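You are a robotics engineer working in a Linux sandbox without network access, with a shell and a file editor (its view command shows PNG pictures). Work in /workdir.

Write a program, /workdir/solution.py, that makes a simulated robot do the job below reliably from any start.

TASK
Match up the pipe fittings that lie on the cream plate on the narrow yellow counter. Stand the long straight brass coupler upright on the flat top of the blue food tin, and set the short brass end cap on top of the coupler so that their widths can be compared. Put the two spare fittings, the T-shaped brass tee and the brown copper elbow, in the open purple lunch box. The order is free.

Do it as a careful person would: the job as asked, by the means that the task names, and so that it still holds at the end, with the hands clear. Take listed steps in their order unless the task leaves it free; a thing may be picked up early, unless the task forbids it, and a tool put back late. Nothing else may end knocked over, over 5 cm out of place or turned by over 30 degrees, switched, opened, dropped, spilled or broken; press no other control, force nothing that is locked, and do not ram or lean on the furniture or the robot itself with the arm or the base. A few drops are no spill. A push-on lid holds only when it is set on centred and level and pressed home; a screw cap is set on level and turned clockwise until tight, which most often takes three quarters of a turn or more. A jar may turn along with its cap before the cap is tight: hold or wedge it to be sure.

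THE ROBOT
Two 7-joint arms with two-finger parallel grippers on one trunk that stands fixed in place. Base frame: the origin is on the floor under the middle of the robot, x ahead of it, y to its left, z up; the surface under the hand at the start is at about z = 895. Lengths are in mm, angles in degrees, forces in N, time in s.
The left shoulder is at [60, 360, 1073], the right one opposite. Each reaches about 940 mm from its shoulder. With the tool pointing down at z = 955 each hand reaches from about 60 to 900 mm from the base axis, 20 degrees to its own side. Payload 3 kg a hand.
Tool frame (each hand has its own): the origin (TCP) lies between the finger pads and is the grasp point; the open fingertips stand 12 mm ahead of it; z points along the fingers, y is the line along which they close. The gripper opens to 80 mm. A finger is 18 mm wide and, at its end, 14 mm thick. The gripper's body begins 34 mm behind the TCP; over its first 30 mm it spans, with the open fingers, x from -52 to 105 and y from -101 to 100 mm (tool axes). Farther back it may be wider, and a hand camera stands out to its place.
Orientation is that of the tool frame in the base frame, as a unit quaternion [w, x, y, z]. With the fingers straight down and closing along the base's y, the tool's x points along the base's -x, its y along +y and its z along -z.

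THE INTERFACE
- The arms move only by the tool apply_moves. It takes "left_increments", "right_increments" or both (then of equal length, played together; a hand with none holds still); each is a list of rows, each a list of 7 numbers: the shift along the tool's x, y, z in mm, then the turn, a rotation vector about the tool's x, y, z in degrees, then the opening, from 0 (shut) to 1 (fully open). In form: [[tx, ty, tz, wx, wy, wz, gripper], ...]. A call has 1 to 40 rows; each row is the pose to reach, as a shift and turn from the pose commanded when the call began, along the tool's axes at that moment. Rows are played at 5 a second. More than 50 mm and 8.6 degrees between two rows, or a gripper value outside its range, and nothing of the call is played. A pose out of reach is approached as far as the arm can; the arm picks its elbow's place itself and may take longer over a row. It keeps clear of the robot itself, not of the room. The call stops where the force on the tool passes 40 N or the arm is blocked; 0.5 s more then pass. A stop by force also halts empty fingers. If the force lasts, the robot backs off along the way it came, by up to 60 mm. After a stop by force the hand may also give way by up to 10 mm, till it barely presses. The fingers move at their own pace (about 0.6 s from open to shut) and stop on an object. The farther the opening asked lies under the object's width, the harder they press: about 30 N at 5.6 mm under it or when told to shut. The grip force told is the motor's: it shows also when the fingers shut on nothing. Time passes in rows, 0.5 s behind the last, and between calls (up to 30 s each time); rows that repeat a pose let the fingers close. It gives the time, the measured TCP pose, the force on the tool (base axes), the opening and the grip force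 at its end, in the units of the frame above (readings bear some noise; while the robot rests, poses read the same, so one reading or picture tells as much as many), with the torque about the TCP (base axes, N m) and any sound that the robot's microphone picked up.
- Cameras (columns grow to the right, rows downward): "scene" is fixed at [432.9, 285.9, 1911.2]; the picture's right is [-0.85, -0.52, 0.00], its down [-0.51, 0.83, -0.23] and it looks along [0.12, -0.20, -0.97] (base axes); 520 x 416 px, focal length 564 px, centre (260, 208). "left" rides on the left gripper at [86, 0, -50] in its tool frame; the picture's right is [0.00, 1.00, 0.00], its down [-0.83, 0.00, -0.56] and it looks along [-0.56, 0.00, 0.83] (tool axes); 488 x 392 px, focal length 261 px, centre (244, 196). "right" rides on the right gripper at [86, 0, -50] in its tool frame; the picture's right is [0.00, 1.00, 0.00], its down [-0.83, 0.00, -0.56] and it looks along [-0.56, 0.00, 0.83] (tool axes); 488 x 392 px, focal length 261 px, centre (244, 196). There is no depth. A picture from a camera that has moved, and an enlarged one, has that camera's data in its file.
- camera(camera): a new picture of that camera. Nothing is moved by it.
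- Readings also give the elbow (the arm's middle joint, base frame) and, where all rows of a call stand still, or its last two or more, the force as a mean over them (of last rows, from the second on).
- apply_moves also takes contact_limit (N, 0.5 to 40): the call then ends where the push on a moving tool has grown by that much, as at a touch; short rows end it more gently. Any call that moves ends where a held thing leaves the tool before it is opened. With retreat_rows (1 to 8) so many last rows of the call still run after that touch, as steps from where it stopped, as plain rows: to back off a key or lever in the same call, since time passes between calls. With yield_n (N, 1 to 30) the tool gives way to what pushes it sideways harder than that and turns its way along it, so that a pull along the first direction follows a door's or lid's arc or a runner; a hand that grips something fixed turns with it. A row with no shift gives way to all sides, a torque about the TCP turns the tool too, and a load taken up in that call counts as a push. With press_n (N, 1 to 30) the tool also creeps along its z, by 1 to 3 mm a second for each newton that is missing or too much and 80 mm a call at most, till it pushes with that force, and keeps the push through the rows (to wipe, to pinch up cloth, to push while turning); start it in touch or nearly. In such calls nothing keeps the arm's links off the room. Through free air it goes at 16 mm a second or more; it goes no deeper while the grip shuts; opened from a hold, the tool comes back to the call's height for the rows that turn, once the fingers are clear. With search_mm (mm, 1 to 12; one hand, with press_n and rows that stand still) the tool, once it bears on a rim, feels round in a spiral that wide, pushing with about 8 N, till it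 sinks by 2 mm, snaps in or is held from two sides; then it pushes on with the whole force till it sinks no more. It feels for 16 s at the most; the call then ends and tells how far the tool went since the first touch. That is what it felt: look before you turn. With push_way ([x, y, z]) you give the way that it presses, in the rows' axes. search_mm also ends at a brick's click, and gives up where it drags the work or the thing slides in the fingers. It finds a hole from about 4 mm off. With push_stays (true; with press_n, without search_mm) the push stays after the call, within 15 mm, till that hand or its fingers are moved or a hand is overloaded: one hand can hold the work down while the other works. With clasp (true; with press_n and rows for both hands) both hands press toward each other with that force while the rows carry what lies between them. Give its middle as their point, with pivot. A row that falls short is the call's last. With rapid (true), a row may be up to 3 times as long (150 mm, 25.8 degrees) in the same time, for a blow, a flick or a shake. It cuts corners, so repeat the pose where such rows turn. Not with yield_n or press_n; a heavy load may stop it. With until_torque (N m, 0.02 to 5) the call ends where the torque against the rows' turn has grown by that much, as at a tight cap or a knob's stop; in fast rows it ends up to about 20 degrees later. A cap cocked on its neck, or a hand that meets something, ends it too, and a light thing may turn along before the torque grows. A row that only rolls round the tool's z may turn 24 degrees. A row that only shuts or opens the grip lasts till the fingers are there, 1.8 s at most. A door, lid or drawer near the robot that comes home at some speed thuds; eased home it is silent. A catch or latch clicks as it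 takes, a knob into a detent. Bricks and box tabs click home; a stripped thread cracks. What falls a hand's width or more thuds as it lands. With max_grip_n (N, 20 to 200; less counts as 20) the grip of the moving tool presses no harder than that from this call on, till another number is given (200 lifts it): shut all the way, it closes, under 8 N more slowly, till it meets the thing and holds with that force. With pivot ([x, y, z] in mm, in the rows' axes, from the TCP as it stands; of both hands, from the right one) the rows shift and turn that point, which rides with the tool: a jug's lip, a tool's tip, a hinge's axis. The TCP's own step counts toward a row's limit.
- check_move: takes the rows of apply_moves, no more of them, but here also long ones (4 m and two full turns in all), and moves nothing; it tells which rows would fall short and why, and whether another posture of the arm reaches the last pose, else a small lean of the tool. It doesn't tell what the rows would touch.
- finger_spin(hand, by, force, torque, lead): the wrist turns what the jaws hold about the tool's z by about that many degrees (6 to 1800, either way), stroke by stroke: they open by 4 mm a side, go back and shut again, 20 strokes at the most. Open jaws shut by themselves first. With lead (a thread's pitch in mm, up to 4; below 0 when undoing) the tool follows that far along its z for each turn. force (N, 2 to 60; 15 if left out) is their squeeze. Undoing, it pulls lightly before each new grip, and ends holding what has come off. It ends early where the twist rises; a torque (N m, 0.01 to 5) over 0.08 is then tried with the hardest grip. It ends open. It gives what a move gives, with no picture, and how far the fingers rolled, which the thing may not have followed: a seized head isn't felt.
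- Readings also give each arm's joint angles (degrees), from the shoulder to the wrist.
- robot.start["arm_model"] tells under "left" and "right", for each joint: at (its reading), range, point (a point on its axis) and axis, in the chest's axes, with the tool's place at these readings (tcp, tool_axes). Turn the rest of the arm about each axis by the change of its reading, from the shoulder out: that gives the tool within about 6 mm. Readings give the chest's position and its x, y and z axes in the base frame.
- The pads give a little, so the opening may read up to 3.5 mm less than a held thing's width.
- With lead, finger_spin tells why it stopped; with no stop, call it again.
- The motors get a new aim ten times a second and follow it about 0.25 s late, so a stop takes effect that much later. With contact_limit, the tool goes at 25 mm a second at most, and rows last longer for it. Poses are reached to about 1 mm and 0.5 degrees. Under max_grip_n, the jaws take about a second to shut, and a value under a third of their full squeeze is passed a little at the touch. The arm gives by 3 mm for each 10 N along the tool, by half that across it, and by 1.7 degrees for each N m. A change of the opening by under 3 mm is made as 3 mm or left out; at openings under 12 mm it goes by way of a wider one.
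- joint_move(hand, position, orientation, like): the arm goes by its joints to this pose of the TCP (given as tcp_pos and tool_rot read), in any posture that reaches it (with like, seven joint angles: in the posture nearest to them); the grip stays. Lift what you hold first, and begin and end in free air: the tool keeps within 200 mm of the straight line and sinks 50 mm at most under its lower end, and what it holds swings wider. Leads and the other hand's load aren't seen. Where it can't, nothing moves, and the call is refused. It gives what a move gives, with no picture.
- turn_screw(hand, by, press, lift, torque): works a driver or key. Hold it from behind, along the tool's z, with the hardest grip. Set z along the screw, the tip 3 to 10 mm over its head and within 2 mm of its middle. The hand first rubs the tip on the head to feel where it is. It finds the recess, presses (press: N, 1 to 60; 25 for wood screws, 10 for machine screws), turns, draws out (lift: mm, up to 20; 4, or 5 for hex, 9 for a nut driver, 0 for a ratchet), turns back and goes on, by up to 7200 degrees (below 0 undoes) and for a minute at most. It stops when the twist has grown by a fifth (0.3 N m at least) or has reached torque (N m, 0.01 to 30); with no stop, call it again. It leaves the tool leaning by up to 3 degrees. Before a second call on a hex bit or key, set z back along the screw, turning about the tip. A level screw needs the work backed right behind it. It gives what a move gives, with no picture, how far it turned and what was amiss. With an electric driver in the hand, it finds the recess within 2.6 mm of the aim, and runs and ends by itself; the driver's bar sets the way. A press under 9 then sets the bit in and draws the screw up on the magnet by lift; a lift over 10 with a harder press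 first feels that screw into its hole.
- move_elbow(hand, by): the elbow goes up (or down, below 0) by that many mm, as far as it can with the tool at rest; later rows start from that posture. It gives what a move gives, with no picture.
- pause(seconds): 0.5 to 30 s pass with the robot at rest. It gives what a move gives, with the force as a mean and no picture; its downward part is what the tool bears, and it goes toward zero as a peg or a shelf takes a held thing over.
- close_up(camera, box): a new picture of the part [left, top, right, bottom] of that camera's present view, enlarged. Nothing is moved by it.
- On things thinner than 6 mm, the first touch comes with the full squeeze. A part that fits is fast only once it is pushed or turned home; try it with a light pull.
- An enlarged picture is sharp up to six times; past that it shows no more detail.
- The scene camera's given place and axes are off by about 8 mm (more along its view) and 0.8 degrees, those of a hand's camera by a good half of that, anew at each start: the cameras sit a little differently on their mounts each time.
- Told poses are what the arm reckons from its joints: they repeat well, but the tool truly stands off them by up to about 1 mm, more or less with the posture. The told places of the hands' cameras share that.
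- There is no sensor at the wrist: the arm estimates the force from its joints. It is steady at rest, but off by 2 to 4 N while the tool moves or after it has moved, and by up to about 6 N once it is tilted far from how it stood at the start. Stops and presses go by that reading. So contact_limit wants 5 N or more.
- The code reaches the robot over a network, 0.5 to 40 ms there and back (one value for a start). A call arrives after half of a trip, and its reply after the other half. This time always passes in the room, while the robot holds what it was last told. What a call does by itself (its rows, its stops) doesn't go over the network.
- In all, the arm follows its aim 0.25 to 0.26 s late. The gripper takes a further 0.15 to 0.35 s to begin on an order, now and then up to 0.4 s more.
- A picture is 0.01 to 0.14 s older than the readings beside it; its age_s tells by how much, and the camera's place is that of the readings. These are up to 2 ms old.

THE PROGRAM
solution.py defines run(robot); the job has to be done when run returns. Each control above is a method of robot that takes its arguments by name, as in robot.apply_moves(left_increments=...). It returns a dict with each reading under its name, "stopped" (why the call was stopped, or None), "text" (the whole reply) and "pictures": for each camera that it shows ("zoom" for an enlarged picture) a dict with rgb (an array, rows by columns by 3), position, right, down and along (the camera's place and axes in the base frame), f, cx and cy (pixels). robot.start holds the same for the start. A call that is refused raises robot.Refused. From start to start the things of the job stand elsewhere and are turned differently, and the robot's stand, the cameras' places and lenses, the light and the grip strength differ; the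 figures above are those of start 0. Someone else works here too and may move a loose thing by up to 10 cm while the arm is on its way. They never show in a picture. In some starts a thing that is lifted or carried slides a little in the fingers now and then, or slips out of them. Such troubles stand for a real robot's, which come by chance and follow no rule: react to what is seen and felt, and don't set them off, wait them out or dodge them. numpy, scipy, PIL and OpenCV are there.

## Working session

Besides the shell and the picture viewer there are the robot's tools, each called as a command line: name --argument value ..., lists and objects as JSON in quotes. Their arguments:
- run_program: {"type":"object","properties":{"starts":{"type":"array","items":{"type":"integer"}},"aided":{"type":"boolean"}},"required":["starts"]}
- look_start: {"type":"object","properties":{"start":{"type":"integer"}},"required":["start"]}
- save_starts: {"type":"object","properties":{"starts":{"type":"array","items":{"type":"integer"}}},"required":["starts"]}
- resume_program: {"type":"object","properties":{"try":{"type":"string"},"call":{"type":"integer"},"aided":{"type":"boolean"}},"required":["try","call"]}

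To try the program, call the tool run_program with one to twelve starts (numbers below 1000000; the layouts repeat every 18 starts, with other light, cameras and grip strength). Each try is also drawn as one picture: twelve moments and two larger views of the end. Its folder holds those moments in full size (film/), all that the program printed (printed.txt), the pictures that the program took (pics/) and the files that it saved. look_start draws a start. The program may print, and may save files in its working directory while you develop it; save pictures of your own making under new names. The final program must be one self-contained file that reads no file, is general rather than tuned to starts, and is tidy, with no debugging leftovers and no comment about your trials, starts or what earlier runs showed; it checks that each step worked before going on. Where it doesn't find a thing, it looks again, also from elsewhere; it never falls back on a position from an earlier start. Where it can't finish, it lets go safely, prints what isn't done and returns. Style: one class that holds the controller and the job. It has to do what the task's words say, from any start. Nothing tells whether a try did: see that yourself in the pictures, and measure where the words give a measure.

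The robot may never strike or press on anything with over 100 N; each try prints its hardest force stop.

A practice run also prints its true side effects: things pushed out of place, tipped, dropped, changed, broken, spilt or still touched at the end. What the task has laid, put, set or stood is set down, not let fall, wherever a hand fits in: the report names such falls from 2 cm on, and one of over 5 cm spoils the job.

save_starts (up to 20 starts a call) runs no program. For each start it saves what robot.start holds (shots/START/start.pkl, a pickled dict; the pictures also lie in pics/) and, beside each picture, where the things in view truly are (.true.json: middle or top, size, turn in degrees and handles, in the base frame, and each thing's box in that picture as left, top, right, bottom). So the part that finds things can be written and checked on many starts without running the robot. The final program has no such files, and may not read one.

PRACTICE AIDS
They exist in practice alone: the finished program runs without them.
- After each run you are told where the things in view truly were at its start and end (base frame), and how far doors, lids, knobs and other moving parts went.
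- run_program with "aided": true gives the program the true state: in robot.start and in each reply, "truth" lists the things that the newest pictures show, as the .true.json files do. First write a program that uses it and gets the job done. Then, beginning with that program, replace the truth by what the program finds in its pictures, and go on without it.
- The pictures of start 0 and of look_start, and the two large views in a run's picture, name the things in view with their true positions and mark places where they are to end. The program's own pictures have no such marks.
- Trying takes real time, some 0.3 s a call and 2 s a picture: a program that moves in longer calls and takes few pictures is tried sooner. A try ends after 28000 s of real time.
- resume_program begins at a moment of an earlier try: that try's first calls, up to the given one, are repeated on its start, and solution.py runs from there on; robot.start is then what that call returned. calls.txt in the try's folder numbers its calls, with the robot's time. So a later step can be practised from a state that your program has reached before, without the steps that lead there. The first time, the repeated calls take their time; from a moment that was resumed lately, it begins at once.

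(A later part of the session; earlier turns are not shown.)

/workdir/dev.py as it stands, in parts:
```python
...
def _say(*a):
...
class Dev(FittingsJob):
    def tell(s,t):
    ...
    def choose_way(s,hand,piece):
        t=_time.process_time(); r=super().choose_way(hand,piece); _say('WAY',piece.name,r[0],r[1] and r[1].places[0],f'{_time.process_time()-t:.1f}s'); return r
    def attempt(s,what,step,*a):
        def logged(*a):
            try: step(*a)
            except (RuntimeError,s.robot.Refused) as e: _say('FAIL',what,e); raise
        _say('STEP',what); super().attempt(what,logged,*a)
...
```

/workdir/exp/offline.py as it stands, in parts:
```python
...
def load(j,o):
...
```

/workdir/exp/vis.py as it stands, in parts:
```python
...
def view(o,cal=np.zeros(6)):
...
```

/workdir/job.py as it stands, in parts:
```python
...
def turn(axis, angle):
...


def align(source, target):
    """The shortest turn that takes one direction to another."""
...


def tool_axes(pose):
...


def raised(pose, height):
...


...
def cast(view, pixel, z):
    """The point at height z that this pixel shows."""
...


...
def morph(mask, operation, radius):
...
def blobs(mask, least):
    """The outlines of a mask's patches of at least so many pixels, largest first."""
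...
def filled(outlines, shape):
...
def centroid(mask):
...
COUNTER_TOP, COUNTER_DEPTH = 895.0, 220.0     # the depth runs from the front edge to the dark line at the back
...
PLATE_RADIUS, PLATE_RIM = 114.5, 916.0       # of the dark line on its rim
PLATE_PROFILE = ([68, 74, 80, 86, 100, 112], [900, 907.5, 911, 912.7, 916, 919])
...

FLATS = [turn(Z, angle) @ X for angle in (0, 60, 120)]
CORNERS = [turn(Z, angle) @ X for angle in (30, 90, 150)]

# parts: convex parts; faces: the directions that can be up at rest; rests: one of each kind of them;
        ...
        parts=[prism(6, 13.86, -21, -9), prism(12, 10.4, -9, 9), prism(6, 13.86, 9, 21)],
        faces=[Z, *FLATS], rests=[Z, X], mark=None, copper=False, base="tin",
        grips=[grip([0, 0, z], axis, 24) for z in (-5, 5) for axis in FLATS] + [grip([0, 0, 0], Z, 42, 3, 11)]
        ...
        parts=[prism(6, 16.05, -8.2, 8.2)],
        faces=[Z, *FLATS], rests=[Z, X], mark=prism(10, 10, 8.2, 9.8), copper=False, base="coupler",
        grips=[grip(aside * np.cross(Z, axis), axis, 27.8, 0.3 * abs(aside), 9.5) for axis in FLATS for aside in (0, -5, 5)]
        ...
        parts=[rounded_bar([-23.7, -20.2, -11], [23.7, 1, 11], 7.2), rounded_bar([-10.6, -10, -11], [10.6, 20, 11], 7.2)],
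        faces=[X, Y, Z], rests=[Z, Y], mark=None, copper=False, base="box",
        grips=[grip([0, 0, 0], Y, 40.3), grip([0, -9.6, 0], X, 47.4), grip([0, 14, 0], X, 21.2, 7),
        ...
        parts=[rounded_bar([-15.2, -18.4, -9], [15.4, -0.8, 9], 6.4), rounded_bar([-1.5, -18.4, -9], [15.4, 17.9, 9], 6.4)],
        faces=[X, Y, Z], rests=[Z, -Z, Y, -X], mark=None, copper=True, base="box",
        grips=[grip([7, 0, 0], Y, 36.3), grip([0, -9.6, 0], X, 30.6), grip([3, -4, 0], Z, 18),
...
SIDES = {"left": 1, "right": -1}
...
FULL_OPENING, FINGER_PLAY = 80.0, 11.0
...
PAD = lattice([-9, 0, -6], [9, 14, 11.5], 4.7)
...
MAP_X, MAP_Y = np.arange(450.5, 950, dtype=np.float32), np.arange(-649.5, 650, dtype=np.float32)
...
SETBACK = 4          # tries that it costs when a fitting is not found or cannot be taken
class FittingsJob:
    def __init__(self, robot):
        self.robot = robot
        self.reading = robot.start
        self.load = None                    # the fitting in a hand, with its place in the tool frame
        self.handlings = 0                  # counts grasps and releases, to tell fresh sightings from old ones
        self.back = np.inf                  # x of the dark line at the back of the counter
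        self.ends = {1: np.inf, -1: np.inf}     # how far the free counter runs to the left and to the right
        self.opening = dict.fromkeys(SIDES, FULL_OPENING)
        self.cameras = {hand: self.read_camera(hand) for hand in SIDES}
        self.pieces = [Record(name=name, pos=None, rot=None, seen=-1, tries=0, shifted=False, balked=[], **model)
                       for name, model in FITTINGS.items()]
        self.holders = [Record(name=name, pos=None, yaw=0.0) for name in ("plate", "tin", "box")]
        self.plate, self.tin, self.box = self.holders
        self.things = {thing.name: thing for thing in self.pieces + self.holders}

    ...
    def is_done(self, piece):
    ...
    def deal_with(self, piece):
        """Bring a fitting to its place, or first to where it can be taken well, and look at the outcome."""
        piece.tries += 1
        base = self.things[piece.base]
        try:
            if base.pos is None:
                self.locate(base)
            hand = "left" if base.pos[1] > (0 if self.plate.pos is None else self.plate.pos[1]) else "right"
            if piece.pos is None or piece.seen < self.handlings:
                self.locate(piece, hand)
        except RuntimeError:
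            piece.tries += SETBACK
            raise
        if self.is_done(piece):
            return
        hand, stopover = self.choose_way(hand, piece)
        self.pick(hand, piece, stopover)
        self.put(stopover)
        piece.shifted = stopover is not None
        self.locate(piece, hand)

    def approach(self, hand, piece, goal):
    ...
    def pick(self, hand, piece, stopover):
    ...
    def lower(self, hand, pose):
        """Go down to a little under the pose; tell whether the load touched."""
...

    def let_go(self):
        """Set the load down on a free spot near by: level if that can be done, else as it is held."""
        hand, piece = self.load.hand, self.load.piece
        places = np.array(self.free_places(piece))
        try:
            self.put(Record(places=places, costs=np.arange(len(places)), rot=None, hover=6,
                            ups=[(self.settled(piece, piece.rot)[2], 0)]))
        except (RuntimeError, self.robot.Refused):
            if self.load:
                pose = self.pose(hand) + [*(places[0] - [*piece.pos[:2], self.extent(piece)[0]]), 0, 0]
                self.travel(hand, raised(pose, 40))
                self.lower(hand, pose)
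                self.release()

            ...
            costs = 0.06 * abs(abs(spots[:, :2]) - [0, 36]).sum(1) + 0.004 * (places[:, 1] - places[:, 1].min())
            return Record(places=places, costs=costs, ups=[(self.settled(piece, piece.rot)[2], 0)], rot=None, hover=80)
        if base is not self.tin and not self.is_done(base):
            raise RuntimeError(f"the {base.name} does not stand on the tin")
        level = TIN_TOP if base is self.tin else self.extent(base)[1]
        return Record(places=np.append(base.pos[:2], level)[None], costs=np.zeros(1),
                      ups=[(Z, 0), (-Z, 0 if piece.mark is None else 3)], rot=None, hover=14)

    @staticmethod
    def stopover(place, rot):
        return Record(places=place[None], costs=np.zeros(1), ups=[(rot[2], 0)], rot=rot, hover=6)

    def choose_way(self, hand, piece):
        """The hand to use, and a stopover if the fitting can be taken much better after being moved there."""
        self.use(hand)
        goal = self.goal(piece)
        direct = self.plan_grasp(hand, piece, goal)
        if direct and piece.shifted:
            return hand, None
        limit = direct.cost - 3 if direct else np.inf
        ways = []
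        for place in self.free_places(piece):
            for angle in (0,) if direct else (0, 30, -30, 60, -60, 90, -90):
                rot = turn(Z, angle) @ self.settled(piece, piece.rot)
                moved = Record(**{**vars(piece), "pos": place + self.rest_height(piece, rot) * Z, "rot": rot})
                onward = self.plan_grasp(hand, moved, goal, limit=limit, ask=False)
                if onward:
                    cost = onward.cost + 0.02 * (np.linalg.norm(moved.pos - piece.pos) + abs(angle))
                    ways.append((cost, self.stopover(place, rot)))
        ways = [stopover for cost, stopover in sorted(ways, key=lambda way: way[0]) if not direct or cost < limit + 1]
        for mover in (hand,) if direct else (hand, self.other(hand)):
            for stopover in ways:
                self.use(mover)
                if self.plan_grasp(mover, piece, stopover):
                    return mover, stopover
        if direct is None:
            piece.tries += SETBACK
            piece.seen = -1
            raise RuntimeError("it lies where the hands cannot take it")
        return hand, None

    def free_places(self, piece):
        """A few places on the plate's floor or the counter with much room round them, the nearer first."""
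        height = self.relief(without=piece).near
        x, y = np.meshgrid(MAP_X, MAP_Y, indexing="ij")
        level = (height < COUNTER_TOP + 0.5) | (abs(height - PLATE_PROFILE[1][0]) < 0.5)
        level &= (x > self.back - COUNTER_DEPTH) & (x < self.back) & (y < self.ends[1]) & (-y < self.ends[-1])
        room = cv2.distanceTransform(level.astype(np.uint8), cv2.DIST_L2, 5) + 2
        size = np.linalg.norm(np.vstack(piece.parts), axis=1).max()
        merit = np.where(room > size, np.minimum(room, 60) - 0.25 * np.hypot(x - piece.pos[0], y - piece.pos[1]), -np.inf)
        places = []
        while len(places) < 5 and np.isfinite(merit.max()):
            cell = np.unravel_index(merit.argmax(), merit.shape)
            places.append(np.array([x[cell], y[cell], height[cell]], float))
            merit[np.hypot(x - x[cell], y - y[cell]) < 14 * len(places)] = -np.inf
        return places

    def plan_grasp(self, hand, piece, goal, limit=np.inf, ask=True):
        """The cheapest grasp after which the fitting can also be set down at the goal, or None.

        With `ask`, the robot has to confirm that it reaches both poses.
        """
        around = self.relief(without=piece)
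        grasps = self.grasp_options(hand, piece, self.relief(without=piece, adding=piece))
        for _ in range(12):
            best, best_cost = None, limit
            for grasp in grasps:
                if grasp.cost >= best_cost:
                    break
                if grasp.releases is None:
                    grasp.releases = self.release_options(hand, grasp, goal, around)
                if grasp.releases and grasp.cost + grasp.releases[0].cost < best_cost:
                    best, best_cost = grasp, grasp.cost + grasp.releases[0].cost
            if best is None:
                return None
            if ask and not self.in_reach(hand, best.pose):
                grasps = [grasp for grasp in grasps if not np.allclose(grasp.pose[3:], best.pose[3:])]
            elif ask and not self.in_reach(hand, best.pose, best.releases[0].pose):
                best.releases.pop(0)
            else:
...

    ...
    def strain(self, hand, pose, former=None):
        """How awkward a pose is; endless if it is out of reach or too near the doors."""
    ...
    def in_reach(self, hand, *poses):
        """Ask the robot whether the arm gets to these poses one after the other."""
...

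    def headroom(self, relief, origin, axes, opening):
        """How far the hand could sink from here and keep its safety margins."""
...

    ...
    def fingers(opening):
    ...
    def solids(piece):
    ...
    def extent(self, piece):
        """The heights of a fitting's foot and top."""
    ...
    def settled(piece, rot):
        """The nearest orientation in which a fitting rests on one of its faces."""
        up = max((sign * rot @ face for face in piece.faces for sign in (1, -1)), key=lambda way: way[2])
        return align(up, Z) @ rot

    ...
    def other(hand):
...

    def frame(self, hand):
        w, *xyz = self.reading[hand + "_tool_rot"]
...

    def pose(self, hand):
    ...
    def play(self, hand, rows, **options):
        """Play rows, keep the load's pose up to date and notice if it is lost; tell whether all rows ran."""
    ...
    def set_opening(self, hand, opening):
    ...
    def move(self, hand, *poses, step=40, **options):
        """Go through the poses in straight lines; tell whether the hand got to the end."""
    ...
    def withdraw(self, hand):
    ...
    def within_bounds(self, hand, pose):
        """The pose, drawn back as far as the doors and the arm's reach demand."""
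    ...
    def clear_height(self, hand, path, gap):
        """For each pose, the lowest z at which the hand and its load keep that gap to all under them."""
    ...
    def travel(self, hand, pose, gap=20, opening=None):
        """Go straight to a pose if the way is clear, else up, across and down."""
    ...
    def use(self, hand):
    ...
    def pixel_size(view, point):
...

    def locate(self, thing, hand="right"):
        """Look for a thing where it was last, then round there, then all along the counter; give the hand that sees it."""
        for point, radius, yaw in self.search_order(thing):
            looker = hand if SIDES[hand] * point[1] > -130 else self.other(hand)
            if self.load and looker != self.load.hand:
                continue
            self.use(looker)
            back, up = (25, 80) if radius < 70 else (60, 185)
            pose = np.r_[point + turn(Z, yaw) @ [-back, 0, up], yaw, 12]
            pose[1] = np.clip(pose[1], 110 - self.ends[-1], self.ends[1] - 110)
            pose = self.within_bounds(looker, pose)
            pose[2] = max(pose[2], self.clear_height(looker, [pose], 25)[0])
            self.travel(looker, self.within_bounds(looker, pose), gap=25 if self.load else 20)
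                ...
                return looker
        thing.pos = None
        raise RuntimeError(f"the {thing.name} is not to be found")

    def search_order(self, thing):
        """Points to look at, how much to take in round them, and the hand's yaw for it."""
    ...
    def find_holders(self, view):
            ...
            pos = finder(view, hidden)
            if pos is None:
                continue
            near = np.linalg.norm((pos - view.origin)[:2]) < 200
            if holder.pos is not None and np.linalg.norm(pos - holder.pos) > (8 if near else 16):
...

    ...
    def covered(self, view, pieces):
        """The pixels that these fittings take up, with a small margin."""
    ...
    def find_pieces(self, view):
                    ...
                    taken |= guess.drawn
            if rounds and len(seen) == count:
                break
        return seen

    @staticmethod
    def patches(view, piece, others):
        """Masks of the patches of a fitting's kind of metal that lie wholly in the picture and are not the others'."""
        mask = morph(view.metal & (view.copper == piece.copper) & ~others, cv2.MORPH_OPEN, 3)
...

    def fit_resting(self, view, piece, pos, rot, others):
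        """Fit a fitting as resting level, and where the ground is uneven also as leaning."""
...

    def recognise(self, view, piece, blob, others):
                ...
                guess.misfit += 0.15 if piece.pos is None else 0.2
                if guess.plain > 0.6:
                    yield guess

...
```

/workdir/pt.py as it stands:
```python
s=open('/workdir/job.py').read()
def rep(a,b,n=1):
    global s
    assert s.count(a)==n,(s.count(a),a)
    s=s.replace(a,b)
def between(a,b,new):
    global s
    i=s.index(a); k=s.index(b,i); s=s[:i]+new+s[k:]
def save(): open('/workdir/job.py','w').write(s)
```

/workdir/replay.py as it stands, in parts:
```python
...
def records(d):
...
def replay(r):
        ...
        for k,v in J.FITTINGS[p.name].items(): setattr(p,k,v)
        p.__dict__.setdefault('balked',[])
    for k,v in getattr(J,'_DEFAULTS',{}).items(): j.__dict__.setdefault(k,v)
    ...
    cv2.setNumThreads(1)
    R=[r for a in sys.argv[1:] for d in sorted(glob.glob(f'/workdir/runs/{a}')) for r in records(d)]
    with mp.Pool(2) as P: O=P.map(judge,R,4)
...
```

```bash
cd /workdir; python3 ev.py 013 20 | grep -v 'slipped'; python3 replay.py '013_*'
```

```text
013_start2 cour cour> cour capr> capr capr capr teel> teel teel elbl> elbl elbl
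     FAIL-TEST drop coupler [ 670.1 -212.  1039.6  -29.7   12.4]
     FAIL-TEST drop cap [659.  -95.  989.8 -28.4  11.8]
     FAIL cap it is no longer where it was
     slide cap [ 3.7 -0.2  3.2] @193
     FAIL-TEST drop tee [ 659.3  -36.2 1016.8    0.    11.9]
     FAIL-TEST drop elbow [676.8 -62.4 978.2  88.9  11.6]
013_start3 cour cour capr> capr capr teel> teel teel elbl> elbl elbl
     FAIL-TEST drop coupler [763.7  -9.2 972.5 -29.9  12.3]
     FAIL-TEST drop cap [ 733.4 -228.7 1068.9  -28.7   12.1]
     FAIL-TEST drop tee [699.5  60.3 968.3  -1.   12.1]
     FAIL-TEST drop elbow [721.1 -27.7 990.8  -1.7  12.2]
013_start6 cour cour> cour capr> capr capr> capr teel> teel teel elbl> elbl elbl
     FAIL-TEST drop coupler [668.6  35.3 983.  -30.5  12. ]
     FAIL coupler no way to set it down
     slide coupler [-0.5 -0.4  3. ] @83
     FAIL cap no way to set it down
     FAIL-TEST drop cap [ 665.5  -92.  1040.5    0.    11.9]
     FAIL-TEST drop tee [607.6 109.7 964.7  -0.   12.1]
     FAIL-TEST drop elbow [639.9 231.1 990.7  -1.   11.9]
013_start8 cour cour> cour capl> capr capr teel> teel elbl> elbl
     FAIL-TEST drop coupler [ 648.6  -99.6 1040.7   29.9   12.1]
     err plate [ 234.  -226.6] @83
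     err plate [ 234.  -226.6] @91
     err plate [ 234.  -226.6] @99
     102 95.2 r 11 [ 627.2 -225.  1030.     0.1   61. ] op 27.2 23.2 F [-1.7, -2.6, 1.9] 6  ['right hand out of reach, approached as far as the arm can: row 9 (row 9: joint 6 at its end (1 is at the should
     err plate [ 234.  -226.6] @109
     FAIL-TEST drop cap [ 625.8 -184.8 1066.7  -30.1   12.3]
     slide cap [0.8 0.1 3.9] @208
     FAIL-TEST drop tee [603.8 146.9 989.8   0.2  11.6]
     FAIL tee the tee is not to be found
     FAIL-TEST drop elbow [ 620.5  151.9 1022.2    5.7   11.7]
     FAIL elbow it lies where the hands cannot take it
     FAIL tee the tee is not to be found
     FAIL elbow it lies where the hands cannot take it
013_start11 cour cour> cour capr> capr capr teel> teel teel elbl> elbl elbl
     FAIL-TEST drop coupler [710.2  -7.2 988.8  29.5  12.2]
     FAIL coupler no way to set it down
     slide coupler [-1.9 -1.1  1.4] @96
     FAIL-TEST drop cap [ 669.7   27.6 1019.2  -30.    11.7]
     FAIL-TEST drop tee [653.6  56.6 971.7  -0.8  11.8]
     FAIL-TEST drop elbow [698.8  14.5 955.4  -0.8  12.1]
013_start15 cour cour capr> capr capr teel> teel elbl> elbl elbl
     err box [ 6.4 -1.2] @14
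     FAIL-TEST drop coupler [ 741.5 -107.7 1040.2   30.1   12.4]
     err elbow [-4.8 -6.6 -0.6] @49
     slide coupler [ 0.7 -0.3  3.6] @56
     err box [ 6.4 -1.2] @89
     err box [ 6.4 -1.2] @114
     FAIL-TEST drop cap [683.8  55.6 994.8 -28.9  11.9]
     err box [ 6.4 -1.2] @135
     slide cap [-0.2  0.   2.8] @156
     err box [ 6.4 -1.2] @168
     err box [ 6.4 -1.2] @193
     FAIL-TEST drop tee [ 718.7  230.  1016.9   -1.3   12.1]
     FAIL-TEST drop elbow [ 752.9   45.8 1002.7   -2.2   12.2]
418 views 410 visible 25 missed 1 wrong; time 0.15 1.4
1 x MISS 013_start11 233 elbow [711. -30. 909.] 0 ['elbinf'] @
1 x WRONG 013_start15 49 elbow [-5. -7. -1.] 0 @
1 x MISS 013_start15 205 elbow [761.  20. 909.] 0 ['elbinf'] @
3 x MISS 013_start15 215 tee [775. 266. 910.] 180 [] @ 218 221
3 x MISS 013_start2 145 cap [ 667. -114.  918.] 53 ['capinf', 'cap0.84', 'cap0.71', 'cap0.57', 'cap0.36'] @ 148 151
1 x MISS 013_start2 176 tee [648. -78. 911.] 0 ['teeinf'] @
2 x MISS 013_start2 193 coupler [ 636. -362. 1016.] 180 ['couinf'] @ 202
1 x MISS 013_start2 250 elbow [711. -81. 909.] 0 ['elbinf'] @
1 x MISS 013_start3 187 elbow [761. -80. 909.] 0 ['elbinf'] @
1 x MISS 013_start6 252 elbow [662.  24. 909.] 0 ['elbinf'] @
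1 x MISS 013_start6 348 elbow [606. 233. 904.] 180 [] @
2 x MISS 013_start8 52 elbow [668. -20. 909.] 0 ['elbinf'] @ 260
1 x MISS 013_start8 74 cap [586.  39. 909.] 0 ['capinf'] @
7 x MISS 013_start8 273 tee [561. 150. 916.] 90 ['teeinf', 'tee0.98', 'tee0.45'] @ 276 279 294 297 383
```

```bash
cd /workdir; for s in 6 11; do grep -B14 -A2 'no way to set' runs/013_start$s/log.txt | cut -c1-250; echo; done
```

```text
32 27.1 r 5 [668.6  35.5 982.8 -30.5  12. ] op 0.0 33.7 F [0.6, 1.8, -1.3]   
33 28.2 r 1 [668.6  35.5 982.8 -30.5  12. ] op 39.9 0.1 F [0.7, 1.9, -1.4]   
FAIL coupler it slipped out of the fingers
STEP coupler
35 31.0 r 1 [668.4  35.6 986.2 -30.5  12. ] op 39.9 0.1 F [-0.2, 1.4, -2.4]   
36 33.3 r 5 [ 562.8   52.1 1090.5   -0.1   11.9] op 39.9 0.0 F [-0.3, 0.4, 0.3]   
38   SEE plate[625.   49.9 900. ]e[ 1.  -0.1] elbow[661.6  20.  908.8]t1e[ 0.6  0.  -0.2] cap[585.7  89.7 908. ]t1e[ 0.7 -0.3 -1. ] tee[598.5  21.6 910.1]t1e[ 0.5 -0.4 -0.9] coupler[668.   66.9 912. ]t92e[ 0.   0.9 -0. ]T90 | couinf cap0.04 tee0.05 e
WAY coupler right [653.5  69.5 900. ] 3.3s
43 39.5 r 6 [669.1  65.7 963.9  -8.8   0.3] op 52.8 0.1 F [-1.6, 0.3, -0.2]   
44   SEE coupler[667.3  66.8 912.3]t90e[-0.7  0.8  0.3]T90 | cou0.19
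45 40.4 r 1 [666.3  67.2 959.5 -11.7  -0.1] op 52.8 0.1 F [-1.3, -0.2, -1.0]   
46 42.3 r 7 [667.7  66.5 930.2 -11.8  -0.1] op 53.2 0.3 F [0.3, -1.3, 3.0] 8  
47   SEE coupler[666.2  67.  912.9]t89e[-1.8  1.   0.9]T90 | cou0.05
48 44.0 r 1 [668.   66.4 930.4 -11.8   0. ] op 41.0 44.5 F [-0.2, -0.1, 4.1]   
FAIL coupler no way to set it down
STEP coupler
50 44.9 r 1 [667.1  67.  951.  -11.8  -0.1] op 41.0 44.0 F [-0.4, 0.0, -2.5]   
--
STEP cap
109 104.1 r 9 [ 564.1   50.9 1090.7   -0.3   11.9] op 34.6 0.0 F [0.4, -0.5, 0.4]   
111   SEE plate[625.1  49.9 900. ]e[ 1.1 -0.1] tee[598.6  21.7 910.2]t1e[ 0.6 -0.3 -0.8] cap[585.5  89.6 908.2]t1e[ 0.5 -0.4 -0.8] elbow[663.1  23.7 908.6]t1e[ 1.1 -0.3 -0.4] | cap0.04 tee0.04 elb0.06
WAY cap right [611.5  77.5 900. ] 1.0s
118 107.9 r 9 [585.2  91.3 958.7 -30.7  -0.2] op 38.4 0.0 F [-0.5, -0.1, 0.2]   
119   SEE cap[584.5  90.2 908.1]t0e[-0.5  0.2 -0.9] | cap0.08
120 108.7 r 1 [584.9  89.  953.7 -29.3   0.1] op 38.4 0.1 F [-0.5, 0.8, -0.9]   
121 110.6 r 7 [584.4  90.5 923.5 -28.8   0.1] op 38.4 0.0 F [0.0, -0.9, 0.4] 8  
122   SEE cap[584.5  89.8 908.5]t1e[-0.5 -0.2 -0.5] | cap0.06 teeinf
123 111.8 r 1 [584.5  90.4 923.8 -28.8   0.1] op 26.2 43.8 F [0.0, -0.9, 0.4]   
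125 112.6 r 1 [584.8  90.1 939.5 -28.8  -0.1] op 26.2 43.9 F [0.6, 0.2, -0.7]   
126 113.4 r 1 [610.9  78.2 940.8 -31.    0.9] op 26.2 43.7 F [-1.1, -0.2, -0.7]   
127 114.1 r 1 [611.4  77.2 929.  -31.    0.8] op 26.2 44.1 F [-0.5, -0.8, -0.8]   
128   SEE elbow[662.   24.3 908.6]t1e[ 0.   0.3 -0.4] LOAD cap[612.   77.  913.2]t2e[-1.  -0.  -0.8]T1 [-0.4  0.1 15.8] | cap0.02 cap0.02 elb0.07
FAIL cap no way to set it down
STEP cap
130 116.1 r 6 [623.1  78.6 930.6  -0.5  -0.8] op 26.2 44.0 F [-1.0, -1.2, -0.7]   

31 22.4 r 5 [710.2  -7.2 988.8  29.5  12.2] op 0.0 34.8 F [-0.5, 0.3, -1.1]   
32 23.5 r 1 [710.2  -7.2 988.8  29.5  12.2] op 40.0 0.0 F [-0.4, 0.4, -1.1]   
FAIL coupler it slipped out of the fingers
STEP coupler
34 26.5 r 2 [ 710.    -7.5 1030.8   29.5   12.2] op 40.0 0.1 F [-0.1, -1.4, -1.9]   
35 28.1 r 5 [ 613.4   -1.1 1089.4   -0.1   11.8] op 40.0 0.0 F [-1.0, -0.1, -2.4]   
37   SEE plate[674.3  -0.9 900. ]e[ 0.3 -0.9] elbow[710.9 -31.  908.7]t1e[-0.1 -1.  -0.3] cap[635.8  39.3 907.9]t1e[ 0.8 -0.7 -1.1] tee[648.5 -28.9 910. ]t0e[ 0.5 -0.9 -1. ] coupler[701.5  34.4 912.3]t90e[-0.5 -0.6  0.3]T90 | couinf cap0.09 tee0.10 e
WAY coupler right [703.5  18.5 900. ] 2.9s
42 33.0 r 5 [699.3  34.9 960.2   7.8  18.1] op 52.9 0.0 F [-0.2, -0.5, -1.5]   
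43   SEE coupler[701.3  34.3 913.1]t90e[-0.7 -0.7  1.1]T90 | cou0.11
44 33.8 r 1 [699.5  34.6 955.    7.   18.2] op 52.9 0.1 F [0.2, -0.6, -1.3]   
45 35.7 r 7 [699.2  34.  924.2   6.9  17.9] op 52.9 0.1 F [-0.9, 0.1, -1.2] 8  
46   SEE coupler[701.4  34.6 913.3]t90e[-0.6 -0.4  1.3]T90 | cou0.11
47 37.4 r 1 [699.2  34.1 924.1   6.9  17.9] op 41.2 45.1 F [-0.9, 0.2, -1.3]   
FAIL coupler no way to set it down
STEP coupler
49 38.3 r 1 [699.1  33.3 934.1   6.9  17.6] op 41.2 44.8 F [-1.4, 0.2, -2.3]   
```

```bash
cd /workdir; cat > show.py <<'E'
from replay import *
ims=[]
for a in sys.argv[1:]:
    d,c=a.split(':'); full=c.endswith('f'); c=int(c.rstrip('f'))
    r=[r for r in records('/workdir/runs/'+d) if r['call']==c][0]; j=replay(r); v=j.view
    print(a,[t.name for t in j.seen],*j.mis)
    if full: ims.append(cv2.imread(r['files'][0])); continue
    im=np.ascontiguousarray(v.rgb[...,::-1].clip(0,255).astype(np.uint8))
    def ol(m,col): cv2.drawContours(im,cv2.findContours(m.astype(np.uint8),cv2.RETR_LIST,cv2.CHAIN_APPROX_NONE)[0],-1,col,1)
    ol(v.metal,(255,255,0)); ol(v.copper,(255,0,255))
    for p in j.pieces:
        g=[g for g in j.guesses if g.piece is p and np.isfinite(g.misfit)]
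        if g: g=min(g,key=lambda g:g.misfit); ol(g.drawn,(0,255,0) if p in j.seen else (0,0,255)); print('   ',p.name,g.pos,round(g.misfit,2),round(g.plain,2))
    s=min(488/im.shape[1],392/im.shape[0]); im=cv2.resize(im,None,fx=s,fy=s); o=np.zeros((392,488,3),np.uint8); o[:im.shape[0],:im.shape[1]]=im[:392,:488]; ims.append(o)
while len(ims)%3 and len(ims)>3: ims.append(ims[0]*0)
cv2.imwrite('/workdir/pics/z.png',np.vstack([np.hstack(ims[k:k+3]) for k in range(0,len(ims),3)]))
E
python3 show.py 013_start8:83f 013_start8:273 013_start8:276 013_start2:145 013_start2:148 013_start15:215
```

```text
013_start8:83f ['plate'] cou0.06 cou0.06 capinf teeinf elbinf
013_start8:273 ['plate', 'box'] teeinf cou0.55 cou0.85 cap0.75 cap0.46 tee0.98 tee0.45
    coupler [557.5 151.9 915.8] 0.75 1.0
    cap [568.2 150.4 909. ] 0.66 0.87
    tee [566.8 150.3 915.1] 0.65 1.0
013_start8:276 ['box'] teeinf cou0.82 cou0.63 cap0.55 cap0.66 tee0.58 tee0.55
    coupler [563.3 151.4 907. ] 0.83 1.0
    cap [567.5 159.1 903.4] 0.75 1.0
    tee [564.9 152.  914.8] 0.75 1.0
013_start2:145 ['plate', 'elbow', 'tee'] capinf tee0.20 elb0.05 cap0.84 cap0.71 cap0.57 cap0.36
    cap [ 666.5 -110.4  914.1] 0.57 0.59
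    tee [650.  -77.7 909.9] 0.2 1.0
    elbow [712.9 -79.8 908.6] 0.05 0.78
013_start2:148 ['plate', 'elbow', 'tee'] tee0.19 elb0.05 cap0.78 cap0.67 cap0.69 cap0.20
    cap [ 666.6 -109.7  915.4] 0.45 0.57
    tee [649.7 -77.9 909.9] 0.19 1.0
    elbow [712.8 -79.9 908.2] 0.05 1.0
013_start15:215 ['box']
```

View /workdir/pics/z.png

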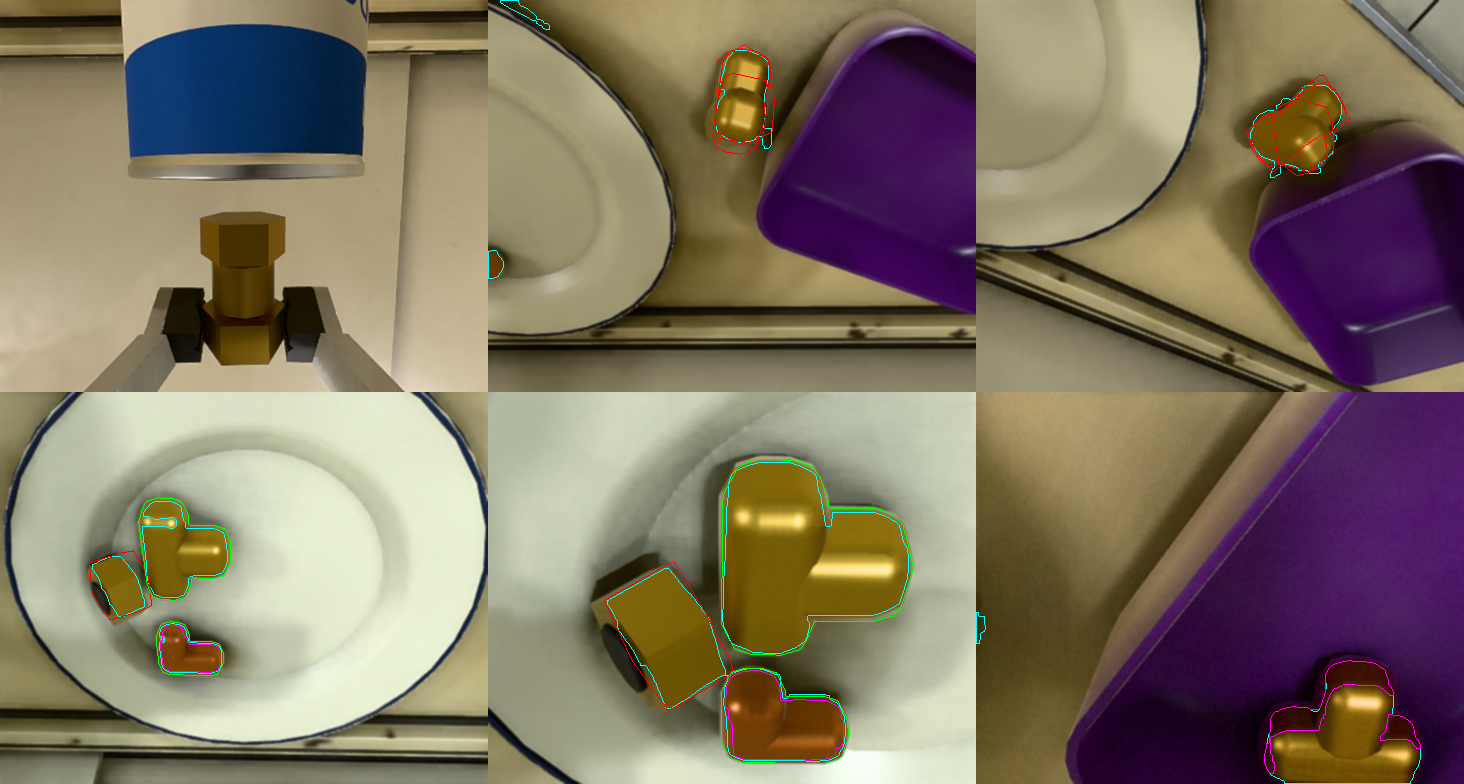

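```bash
cd /workdir; cat > p1.py <<'E'
from pt import *
rep('''FLATS = [turn(Z, angle) @ X for angle in (0, 60, 120)]
CORNERS = [turn(Z, angle) @ X for angle in (30, 90, 150)]
''','''def ways(*angles):
    return [turn(Z, angle) @ X for angle in angles]


FLATS, CORNERS = ways(0, 60, 120), ways(30, 90, 150)
''')
rep("faces=[Z, *FLATS], rests=[Z, X], mark=None","faces=[Z, -Z, *ways(*range(0, 360, 60))], rests=[Z, X], mark=None")
rep("faces=[Z, *FLATS], rests=[Z, X], mark=prism","faces=[Z, -Z, *ways(*range(0, 360, 60))], rests=[Z, X], mark=prism")
rep("faces=[X, Y, Z], rests=[Z, Y], mark","faces=[Z, -Z, *ways(90, -35, -145)], rests=[Z, *ways(90, -35)], mark")
rep("faces=[X, Y, Z], rests=[Z, -Z, Y, -X], mark","faces=[Z, -Z, *ways(90, 180, -36)], rests=[Z, -Z, *ways(90, 180, -36)], mark")
rep("max((sign * rot @ face for face in piece.faces for sign in (1, -1)), key","max((rot @ face for face in piece.faces), key")
s=__import__('pt').s
import pt
pt.s=pt.s.replace('def ways(*angles)','def level_ways(*angles)').replace('*ways(','*level_ways(').replace('= ways(0, 60, 120), ways(','= level_ways(0, 60, 120), level_ways(')
rep("if guess.plain > 0.6:","if guess.plain > 0.5:")
rep('''            if pos is None:
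                continue
            near =''','''            if pos is None or pos[0] > self.back or (holder.pos is not None and np.linalg.norm(pos - holder.pos) > 160):
                continue
            near =''')
between('''    @staticmethod
    def patches''','''    def fit_resting''','''    @staticmethod
    def patches(view, piece, others):
        """Patches of metal wholly in the picture that may be this fitting: of its colour, or else partly of it."""
        coloured = view.metal & (view.copper == piece.copper)
        found = []
        for mask in (coloured, view.metal):
            for outline in blobs(morph(mask & ~others, cv2.MORPH_OPEN, 3), 300)[:4]:
                patch = filled([outline], mask.shape)
                inside = outline.min() > 1 and (outline.max(0) < np.array(mask.shape[::-1]) - 2).all()
                if inside and coloured[patch].mean() > 0.4 and not any(old[patch].mean() > 0.85 for old in found):
                    found.append(patch)
        return found

    def note_glimpse(self, view, piece):
        """Note where metal that could be this fitting lies low on the counter, though its shape is not made out."""
        known = [other for other in self.pieces if other is not piece and other.pos is not None]
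        for patch in self.patches(view, piece, self.covered(view, known))[:1]:
            point = cast(view, centroid(patch), COUNTER_TOP + 18)
            if 350 < patch.sum() * self.pixel_size(view, point) ** 2 < 2500 and 0 < self.back - point[0] < COUNTER_DEPTH:
                piece.glimpse = point if piece.glimpse is None else piece.glimpse

''')
rep('''            if rounds and len(seen) == count:
                break
        return seen
''','''            if rounds and len(seen) == count:
                break
        for piece in resting:
            if piece not in seen:
                self.note_glimpse(view, piece)
        return seen
''')
rep("balked=[], **model)","balked=[], glimpse=None,\n                              **model)")
between('''        piece.tries += 1
        base = self.things[piece.base]''','''        self.pick(hand, piece, stopover)''','''        piece.tries += 1
        base = self.things[piece.base]
        if base.pos is None:
            piece.tries += 1
            self.locate(base)
        hand = "left" if base.pos[1] > (0 if self.plate.pos is None else self.plate.pos[1]) else "right"
        if piece.pos is None or piece.seen < self.handlings:
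            piece.glimpse = None
            self.search(piece, hand)
        if self.is_done(piece):
            return
        way = piece.pos is not None and self.choose_way(hand, piece)
        if not way:
            piece.tries += SETBACK - 1
            self.nudge(hand, piece)
            piece.tries -= SETBACK - 2
            return
        hand, stopover = way
''')
rep('''        if direct is None:
            piece.tries += SETBACK
            piece.seen = -1
            raise RuntimeError("it lies where the hands cannot take it")
        return hand, None
''','''        return direct and (hand, None)
''')
rep('''        """The hand to use, and a stopover if the fitting can be taken much better after being moved there."""''',
'''        """The hand to use and, if the fitting is taken much better after being moved there, a stopover; or None."""''')
rep('''    def let_go(self):''','''    def nudge(self, hand, piece):
        """Draw a fitting that cannot be made out or taken toward open ground, under the tips of the shut fingers."""
        piece.seen = -1
        if piece.pos is None and piece.glimpse is None:
            raise RuntimeError("it is not to be found")
        if piece.pos is None:
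            piece.pos, piece.rot = piece.glimpse, align(piece.faces[0], Z)
        hand = self.hand_for(piece.pos, hand)
        self.use(hand)
        stroke = self.plan_nudge(hand, piece)
        if stroke is None:
            raise RuntimeError("it lies where the hands cannot take it")
        start, shift = stroke
        self.travel(hand, raised(start, 35), opening=0)
        self.handlings += 1
        if self.lower(hand, start):
            self.move(hand, self.pose(hand) + shift, step=3, press_n=7)
            piece.pos = piece.pos + shift[:3]
        self.withdraw(hand)
        self.set_opening(hand, FULL_OPENING / 2)

    def let_go(self):''')
between('''    def free_places''','''    def plan_grasp''','''    def room(self, height):
        """A map of how much level ground there is round each spot of the plate's floor and the counter."""
        x, y = MAP_X[:, None], MAP_Y[None]
        level = (height < COUNTER_TOP + 0.5) | (abs(height - PLATE_PROFILE[1][0]) < 0.5)
        level &= (x > self.back - COUNTER_DEPTH) & (x < self.back) & (y < self.ends[1]) & (-y < self.ends[-1])
        return np.minimum(cv2.distanceTransform(level.astype(np.uint8), cv2.DIST_L2, 5) + 2, 60)

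    def free_places(self, piece):
        """A few places with much room round them, the nearer first."""
        height = self.relief(without=piece).near
        room = self.room(height)
        x, y = np.meshgrid(MAP_X, MAP_Y, indexing="ij")
        size = np.linalg.norm(np.vstack(piece.parts), axis=1).max()
        merit = np.where(room > size, room - 0.25 * np.hypot(x - piece.pos[0], y - piece.pos[1]), -np.inf)
        places = []
        while len(places) < 5 and np.isfinite(merit.max()):
            cell = np.unravel_index(merit.argmax(), merit.shape)
            places.append(np.array([x[cell], y[cell], height[cell]], float))
            merit[np.hypot(x - x[cell], y - y[cell]) < 14 * len(places)] = -np.inf
        return places

    def plan_nudge(self, hand, piece):
        """A pose with the shut fingers on a fitting, and a level shift from it to more room; or None."""
        relief = self.relief(without=piece)
        room = self.room(relief.near)
        foot, top = self.extent(piece)
        points = np.vstack(self.solids(piece))
        tight = min(self.gap(relief.near, points), -2)
        options = []
        for way, length in itertools.product(level_ways(*range(0, 360, 15)), (25, 40, 55, 70)):
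            steps = np.outer(np.linspace(8, length, 8), way)[:, None]
            gaps, merit = self.gap(relief.near, points + steps), room[self.cells(piece.pos + length * way)]
            if foot > PLATE_RIM + 10 or merit < 15 or gaps.min() < tight - 1:
                continue
            for yaw in range(-90, 91, 30):
                start, shift = np.r_[piece.pos[:2], top + PAD[:, 2].max(), yaw, 0], np.r_[length * way, 0, 0]
                cost = 0.15 * length - merit - gaps.mean() + self.strain(hand, start) + self.strain(hand, start + shift)
                if np.isfinite(cost) and self.headroom(relief, start[:3] + steps, tool_axes(start), 0).min() > -3:
                    options.append((cost, start, shift))
        options.sort(key=lambda option: option[0])
        return next(((start, shift) for _, start, shift in options[:8] if self.in_reach(hand, start, start + shift)), None)

''')
between('''    @staticmethod
    def gap(''','''    def headroom''','''    @staticmethod
    def cells(points):
        """The map's indices under the points."""
        return (np.clip(np.round(points[..., 0] - MAP_X[0]).astype(int), 0, len(MAP_X) - 1),
                np.clip(np.round(points[..., 1] - MAP_Y[0]).astype(int), 0, len(MAP_Y) - 1))

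    def gap(self, height, points):
        """How far the lowest of the points is above a height map."""
        return (points[..., 2] - height[self.cells(points)]).min(-1)

''')
rep('''    def frame(self, hand):''','''    def hand_for(self, point, hand):
        """This hand, unless the point lies too far on the other one's side."""
        return hand if SIDES[hand] * point[1] > -130 else self.other(hand)

    def frame(self, hand):''')
rep('''    def locate(self, thing, hand="right"):
        """Look for a thing where it was last, then round there, then all along the counter; give the hand that sees it."""
        for point, radius, yaw in self.search_order(thing):
            looker = hand if SIDES[hand] * point[1] > -130 else self.other(hand)
''','''    def locate(self, thing, hand="right"):
        """Find a thing, and give the hand that sees it."""
        looker = self.search(thing, hand)
        if looker is None:
            raise RuntimeError(f"the {thing.name} is not to be found")
        return looker

    def search(self, thing, hand):
        """Look for a thing where it was last, then round there, then all along the counter."""
        for point, radius, yaw in self.search_order(thing):
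            looker = self.hand_for(point, hand)
''')
rep('''        thing.pos = None
        raise RuntimeError(f"the {thing.name} is not to be found")
''','''        thing.pos = None
        return None
''')
save()
s=open('dev.py').read()
s=s.replace("r=super().choose_way(hand,piece); _say('WAY',piece.name,r[0],r[1] and r[1].places[0],","r=super().choose_way(hand,piece); _say('WAY',piece.name,r[0] if r else 'X',r and r[1] and r[1].places[0],")
s=s.replace("    def attempt(","    def plan_nudge(s,hand,piece):\n        r=super().plan_nudge(hand,piece); _say('FAIL-NUDGE',s.tell(piece),r); return r\n    def attempt(")
open('dev.py','w').write(s)
s=open('replay.py').read().replace("p.__dict__.setdefault('balked',[])","p.__dict__.setdefault('balked',[]); p.glimpse=None"); open('replay.py','w').write(s)
E
python3 p1.py; python3 replay.py '013_*' | grep -v "inf'\] @"
```

```text
418 views 410 visible 18 missed 2 wrong; time 0.19 1.7
1 x WRONG 013_start15 49 elbow [-5. -7. -1.] 0 @
3 x MISS 013_start15 215 tee [775. 266. 910.] 180 [] @ 218 221
2 x MISS 013_start2 145 cap [ 667. -114.  918.] 53 ['capinf', 'cap0.84', 'cap0.71', 'cap0.57', 'cap0.36'] @ 151
1 x MISS 013_start6 348 elbow [606. 233. 904.] 180 [] @
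1 x WRONG 013_start8 131 elbow [ 5.  8. -5.] 0 @
```

```bash
cd /workdir; cat > test_tight.py <<'E'


class Test(Dev):
    """Drops the load once per listed piece hard by the plate's rim."""
    def __init__(s, robot):
        super().__init__(robot)
        key = int(robot.start['right_tcp_pos'][0]*10+robot.start['left_tcp_pos'][1]*10)+SEED
        s.rng = np.random.default_rng(key)
        s.drops = set(DROPS)
    def put(s, stopover=None):
        name = s.load.piece.name
        if stopover is None and name in s.drops:
            s.drops.remove(name)
            h = s.load.hand; a = s.pose(h); ang = np.radians(s.rng.uniform(55, 100)) * SIDES[h]
            r = s.rng.uniform(122, 140)
            p = np.r_[s.plate.pos[:2] + r * np.array([np.cos(ang), np.sin(ang)]), 900, s.rng.uniform(-35, 35), 12]
            p[2] = max(s.clear_height(h, [p], 20)[0], s.rng.uniform(950, 990))
            s.travel(h, s.within_bounds(h, p))
            _say('FAIL-TEST drop', name, s.pose(h))
            o = (s.reading[h + '_opening'] + 12) / 80
            s.robot.apply_moves(**{h + '_increments': [[0, 0, 0, 0, 0, 0, o]] * 3})
            s.play(h, [[0, 0, 0, 0, 0, 0, 0]] * 5)
        super().put(stopover)
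DROPS = ['coupler', 'cap', 'tee', 'elbow']; SEED = 0
E
cat job.py dev.py test_tight.py > solution.py; python3 -c "import solution"
```

```text
(no output)
```

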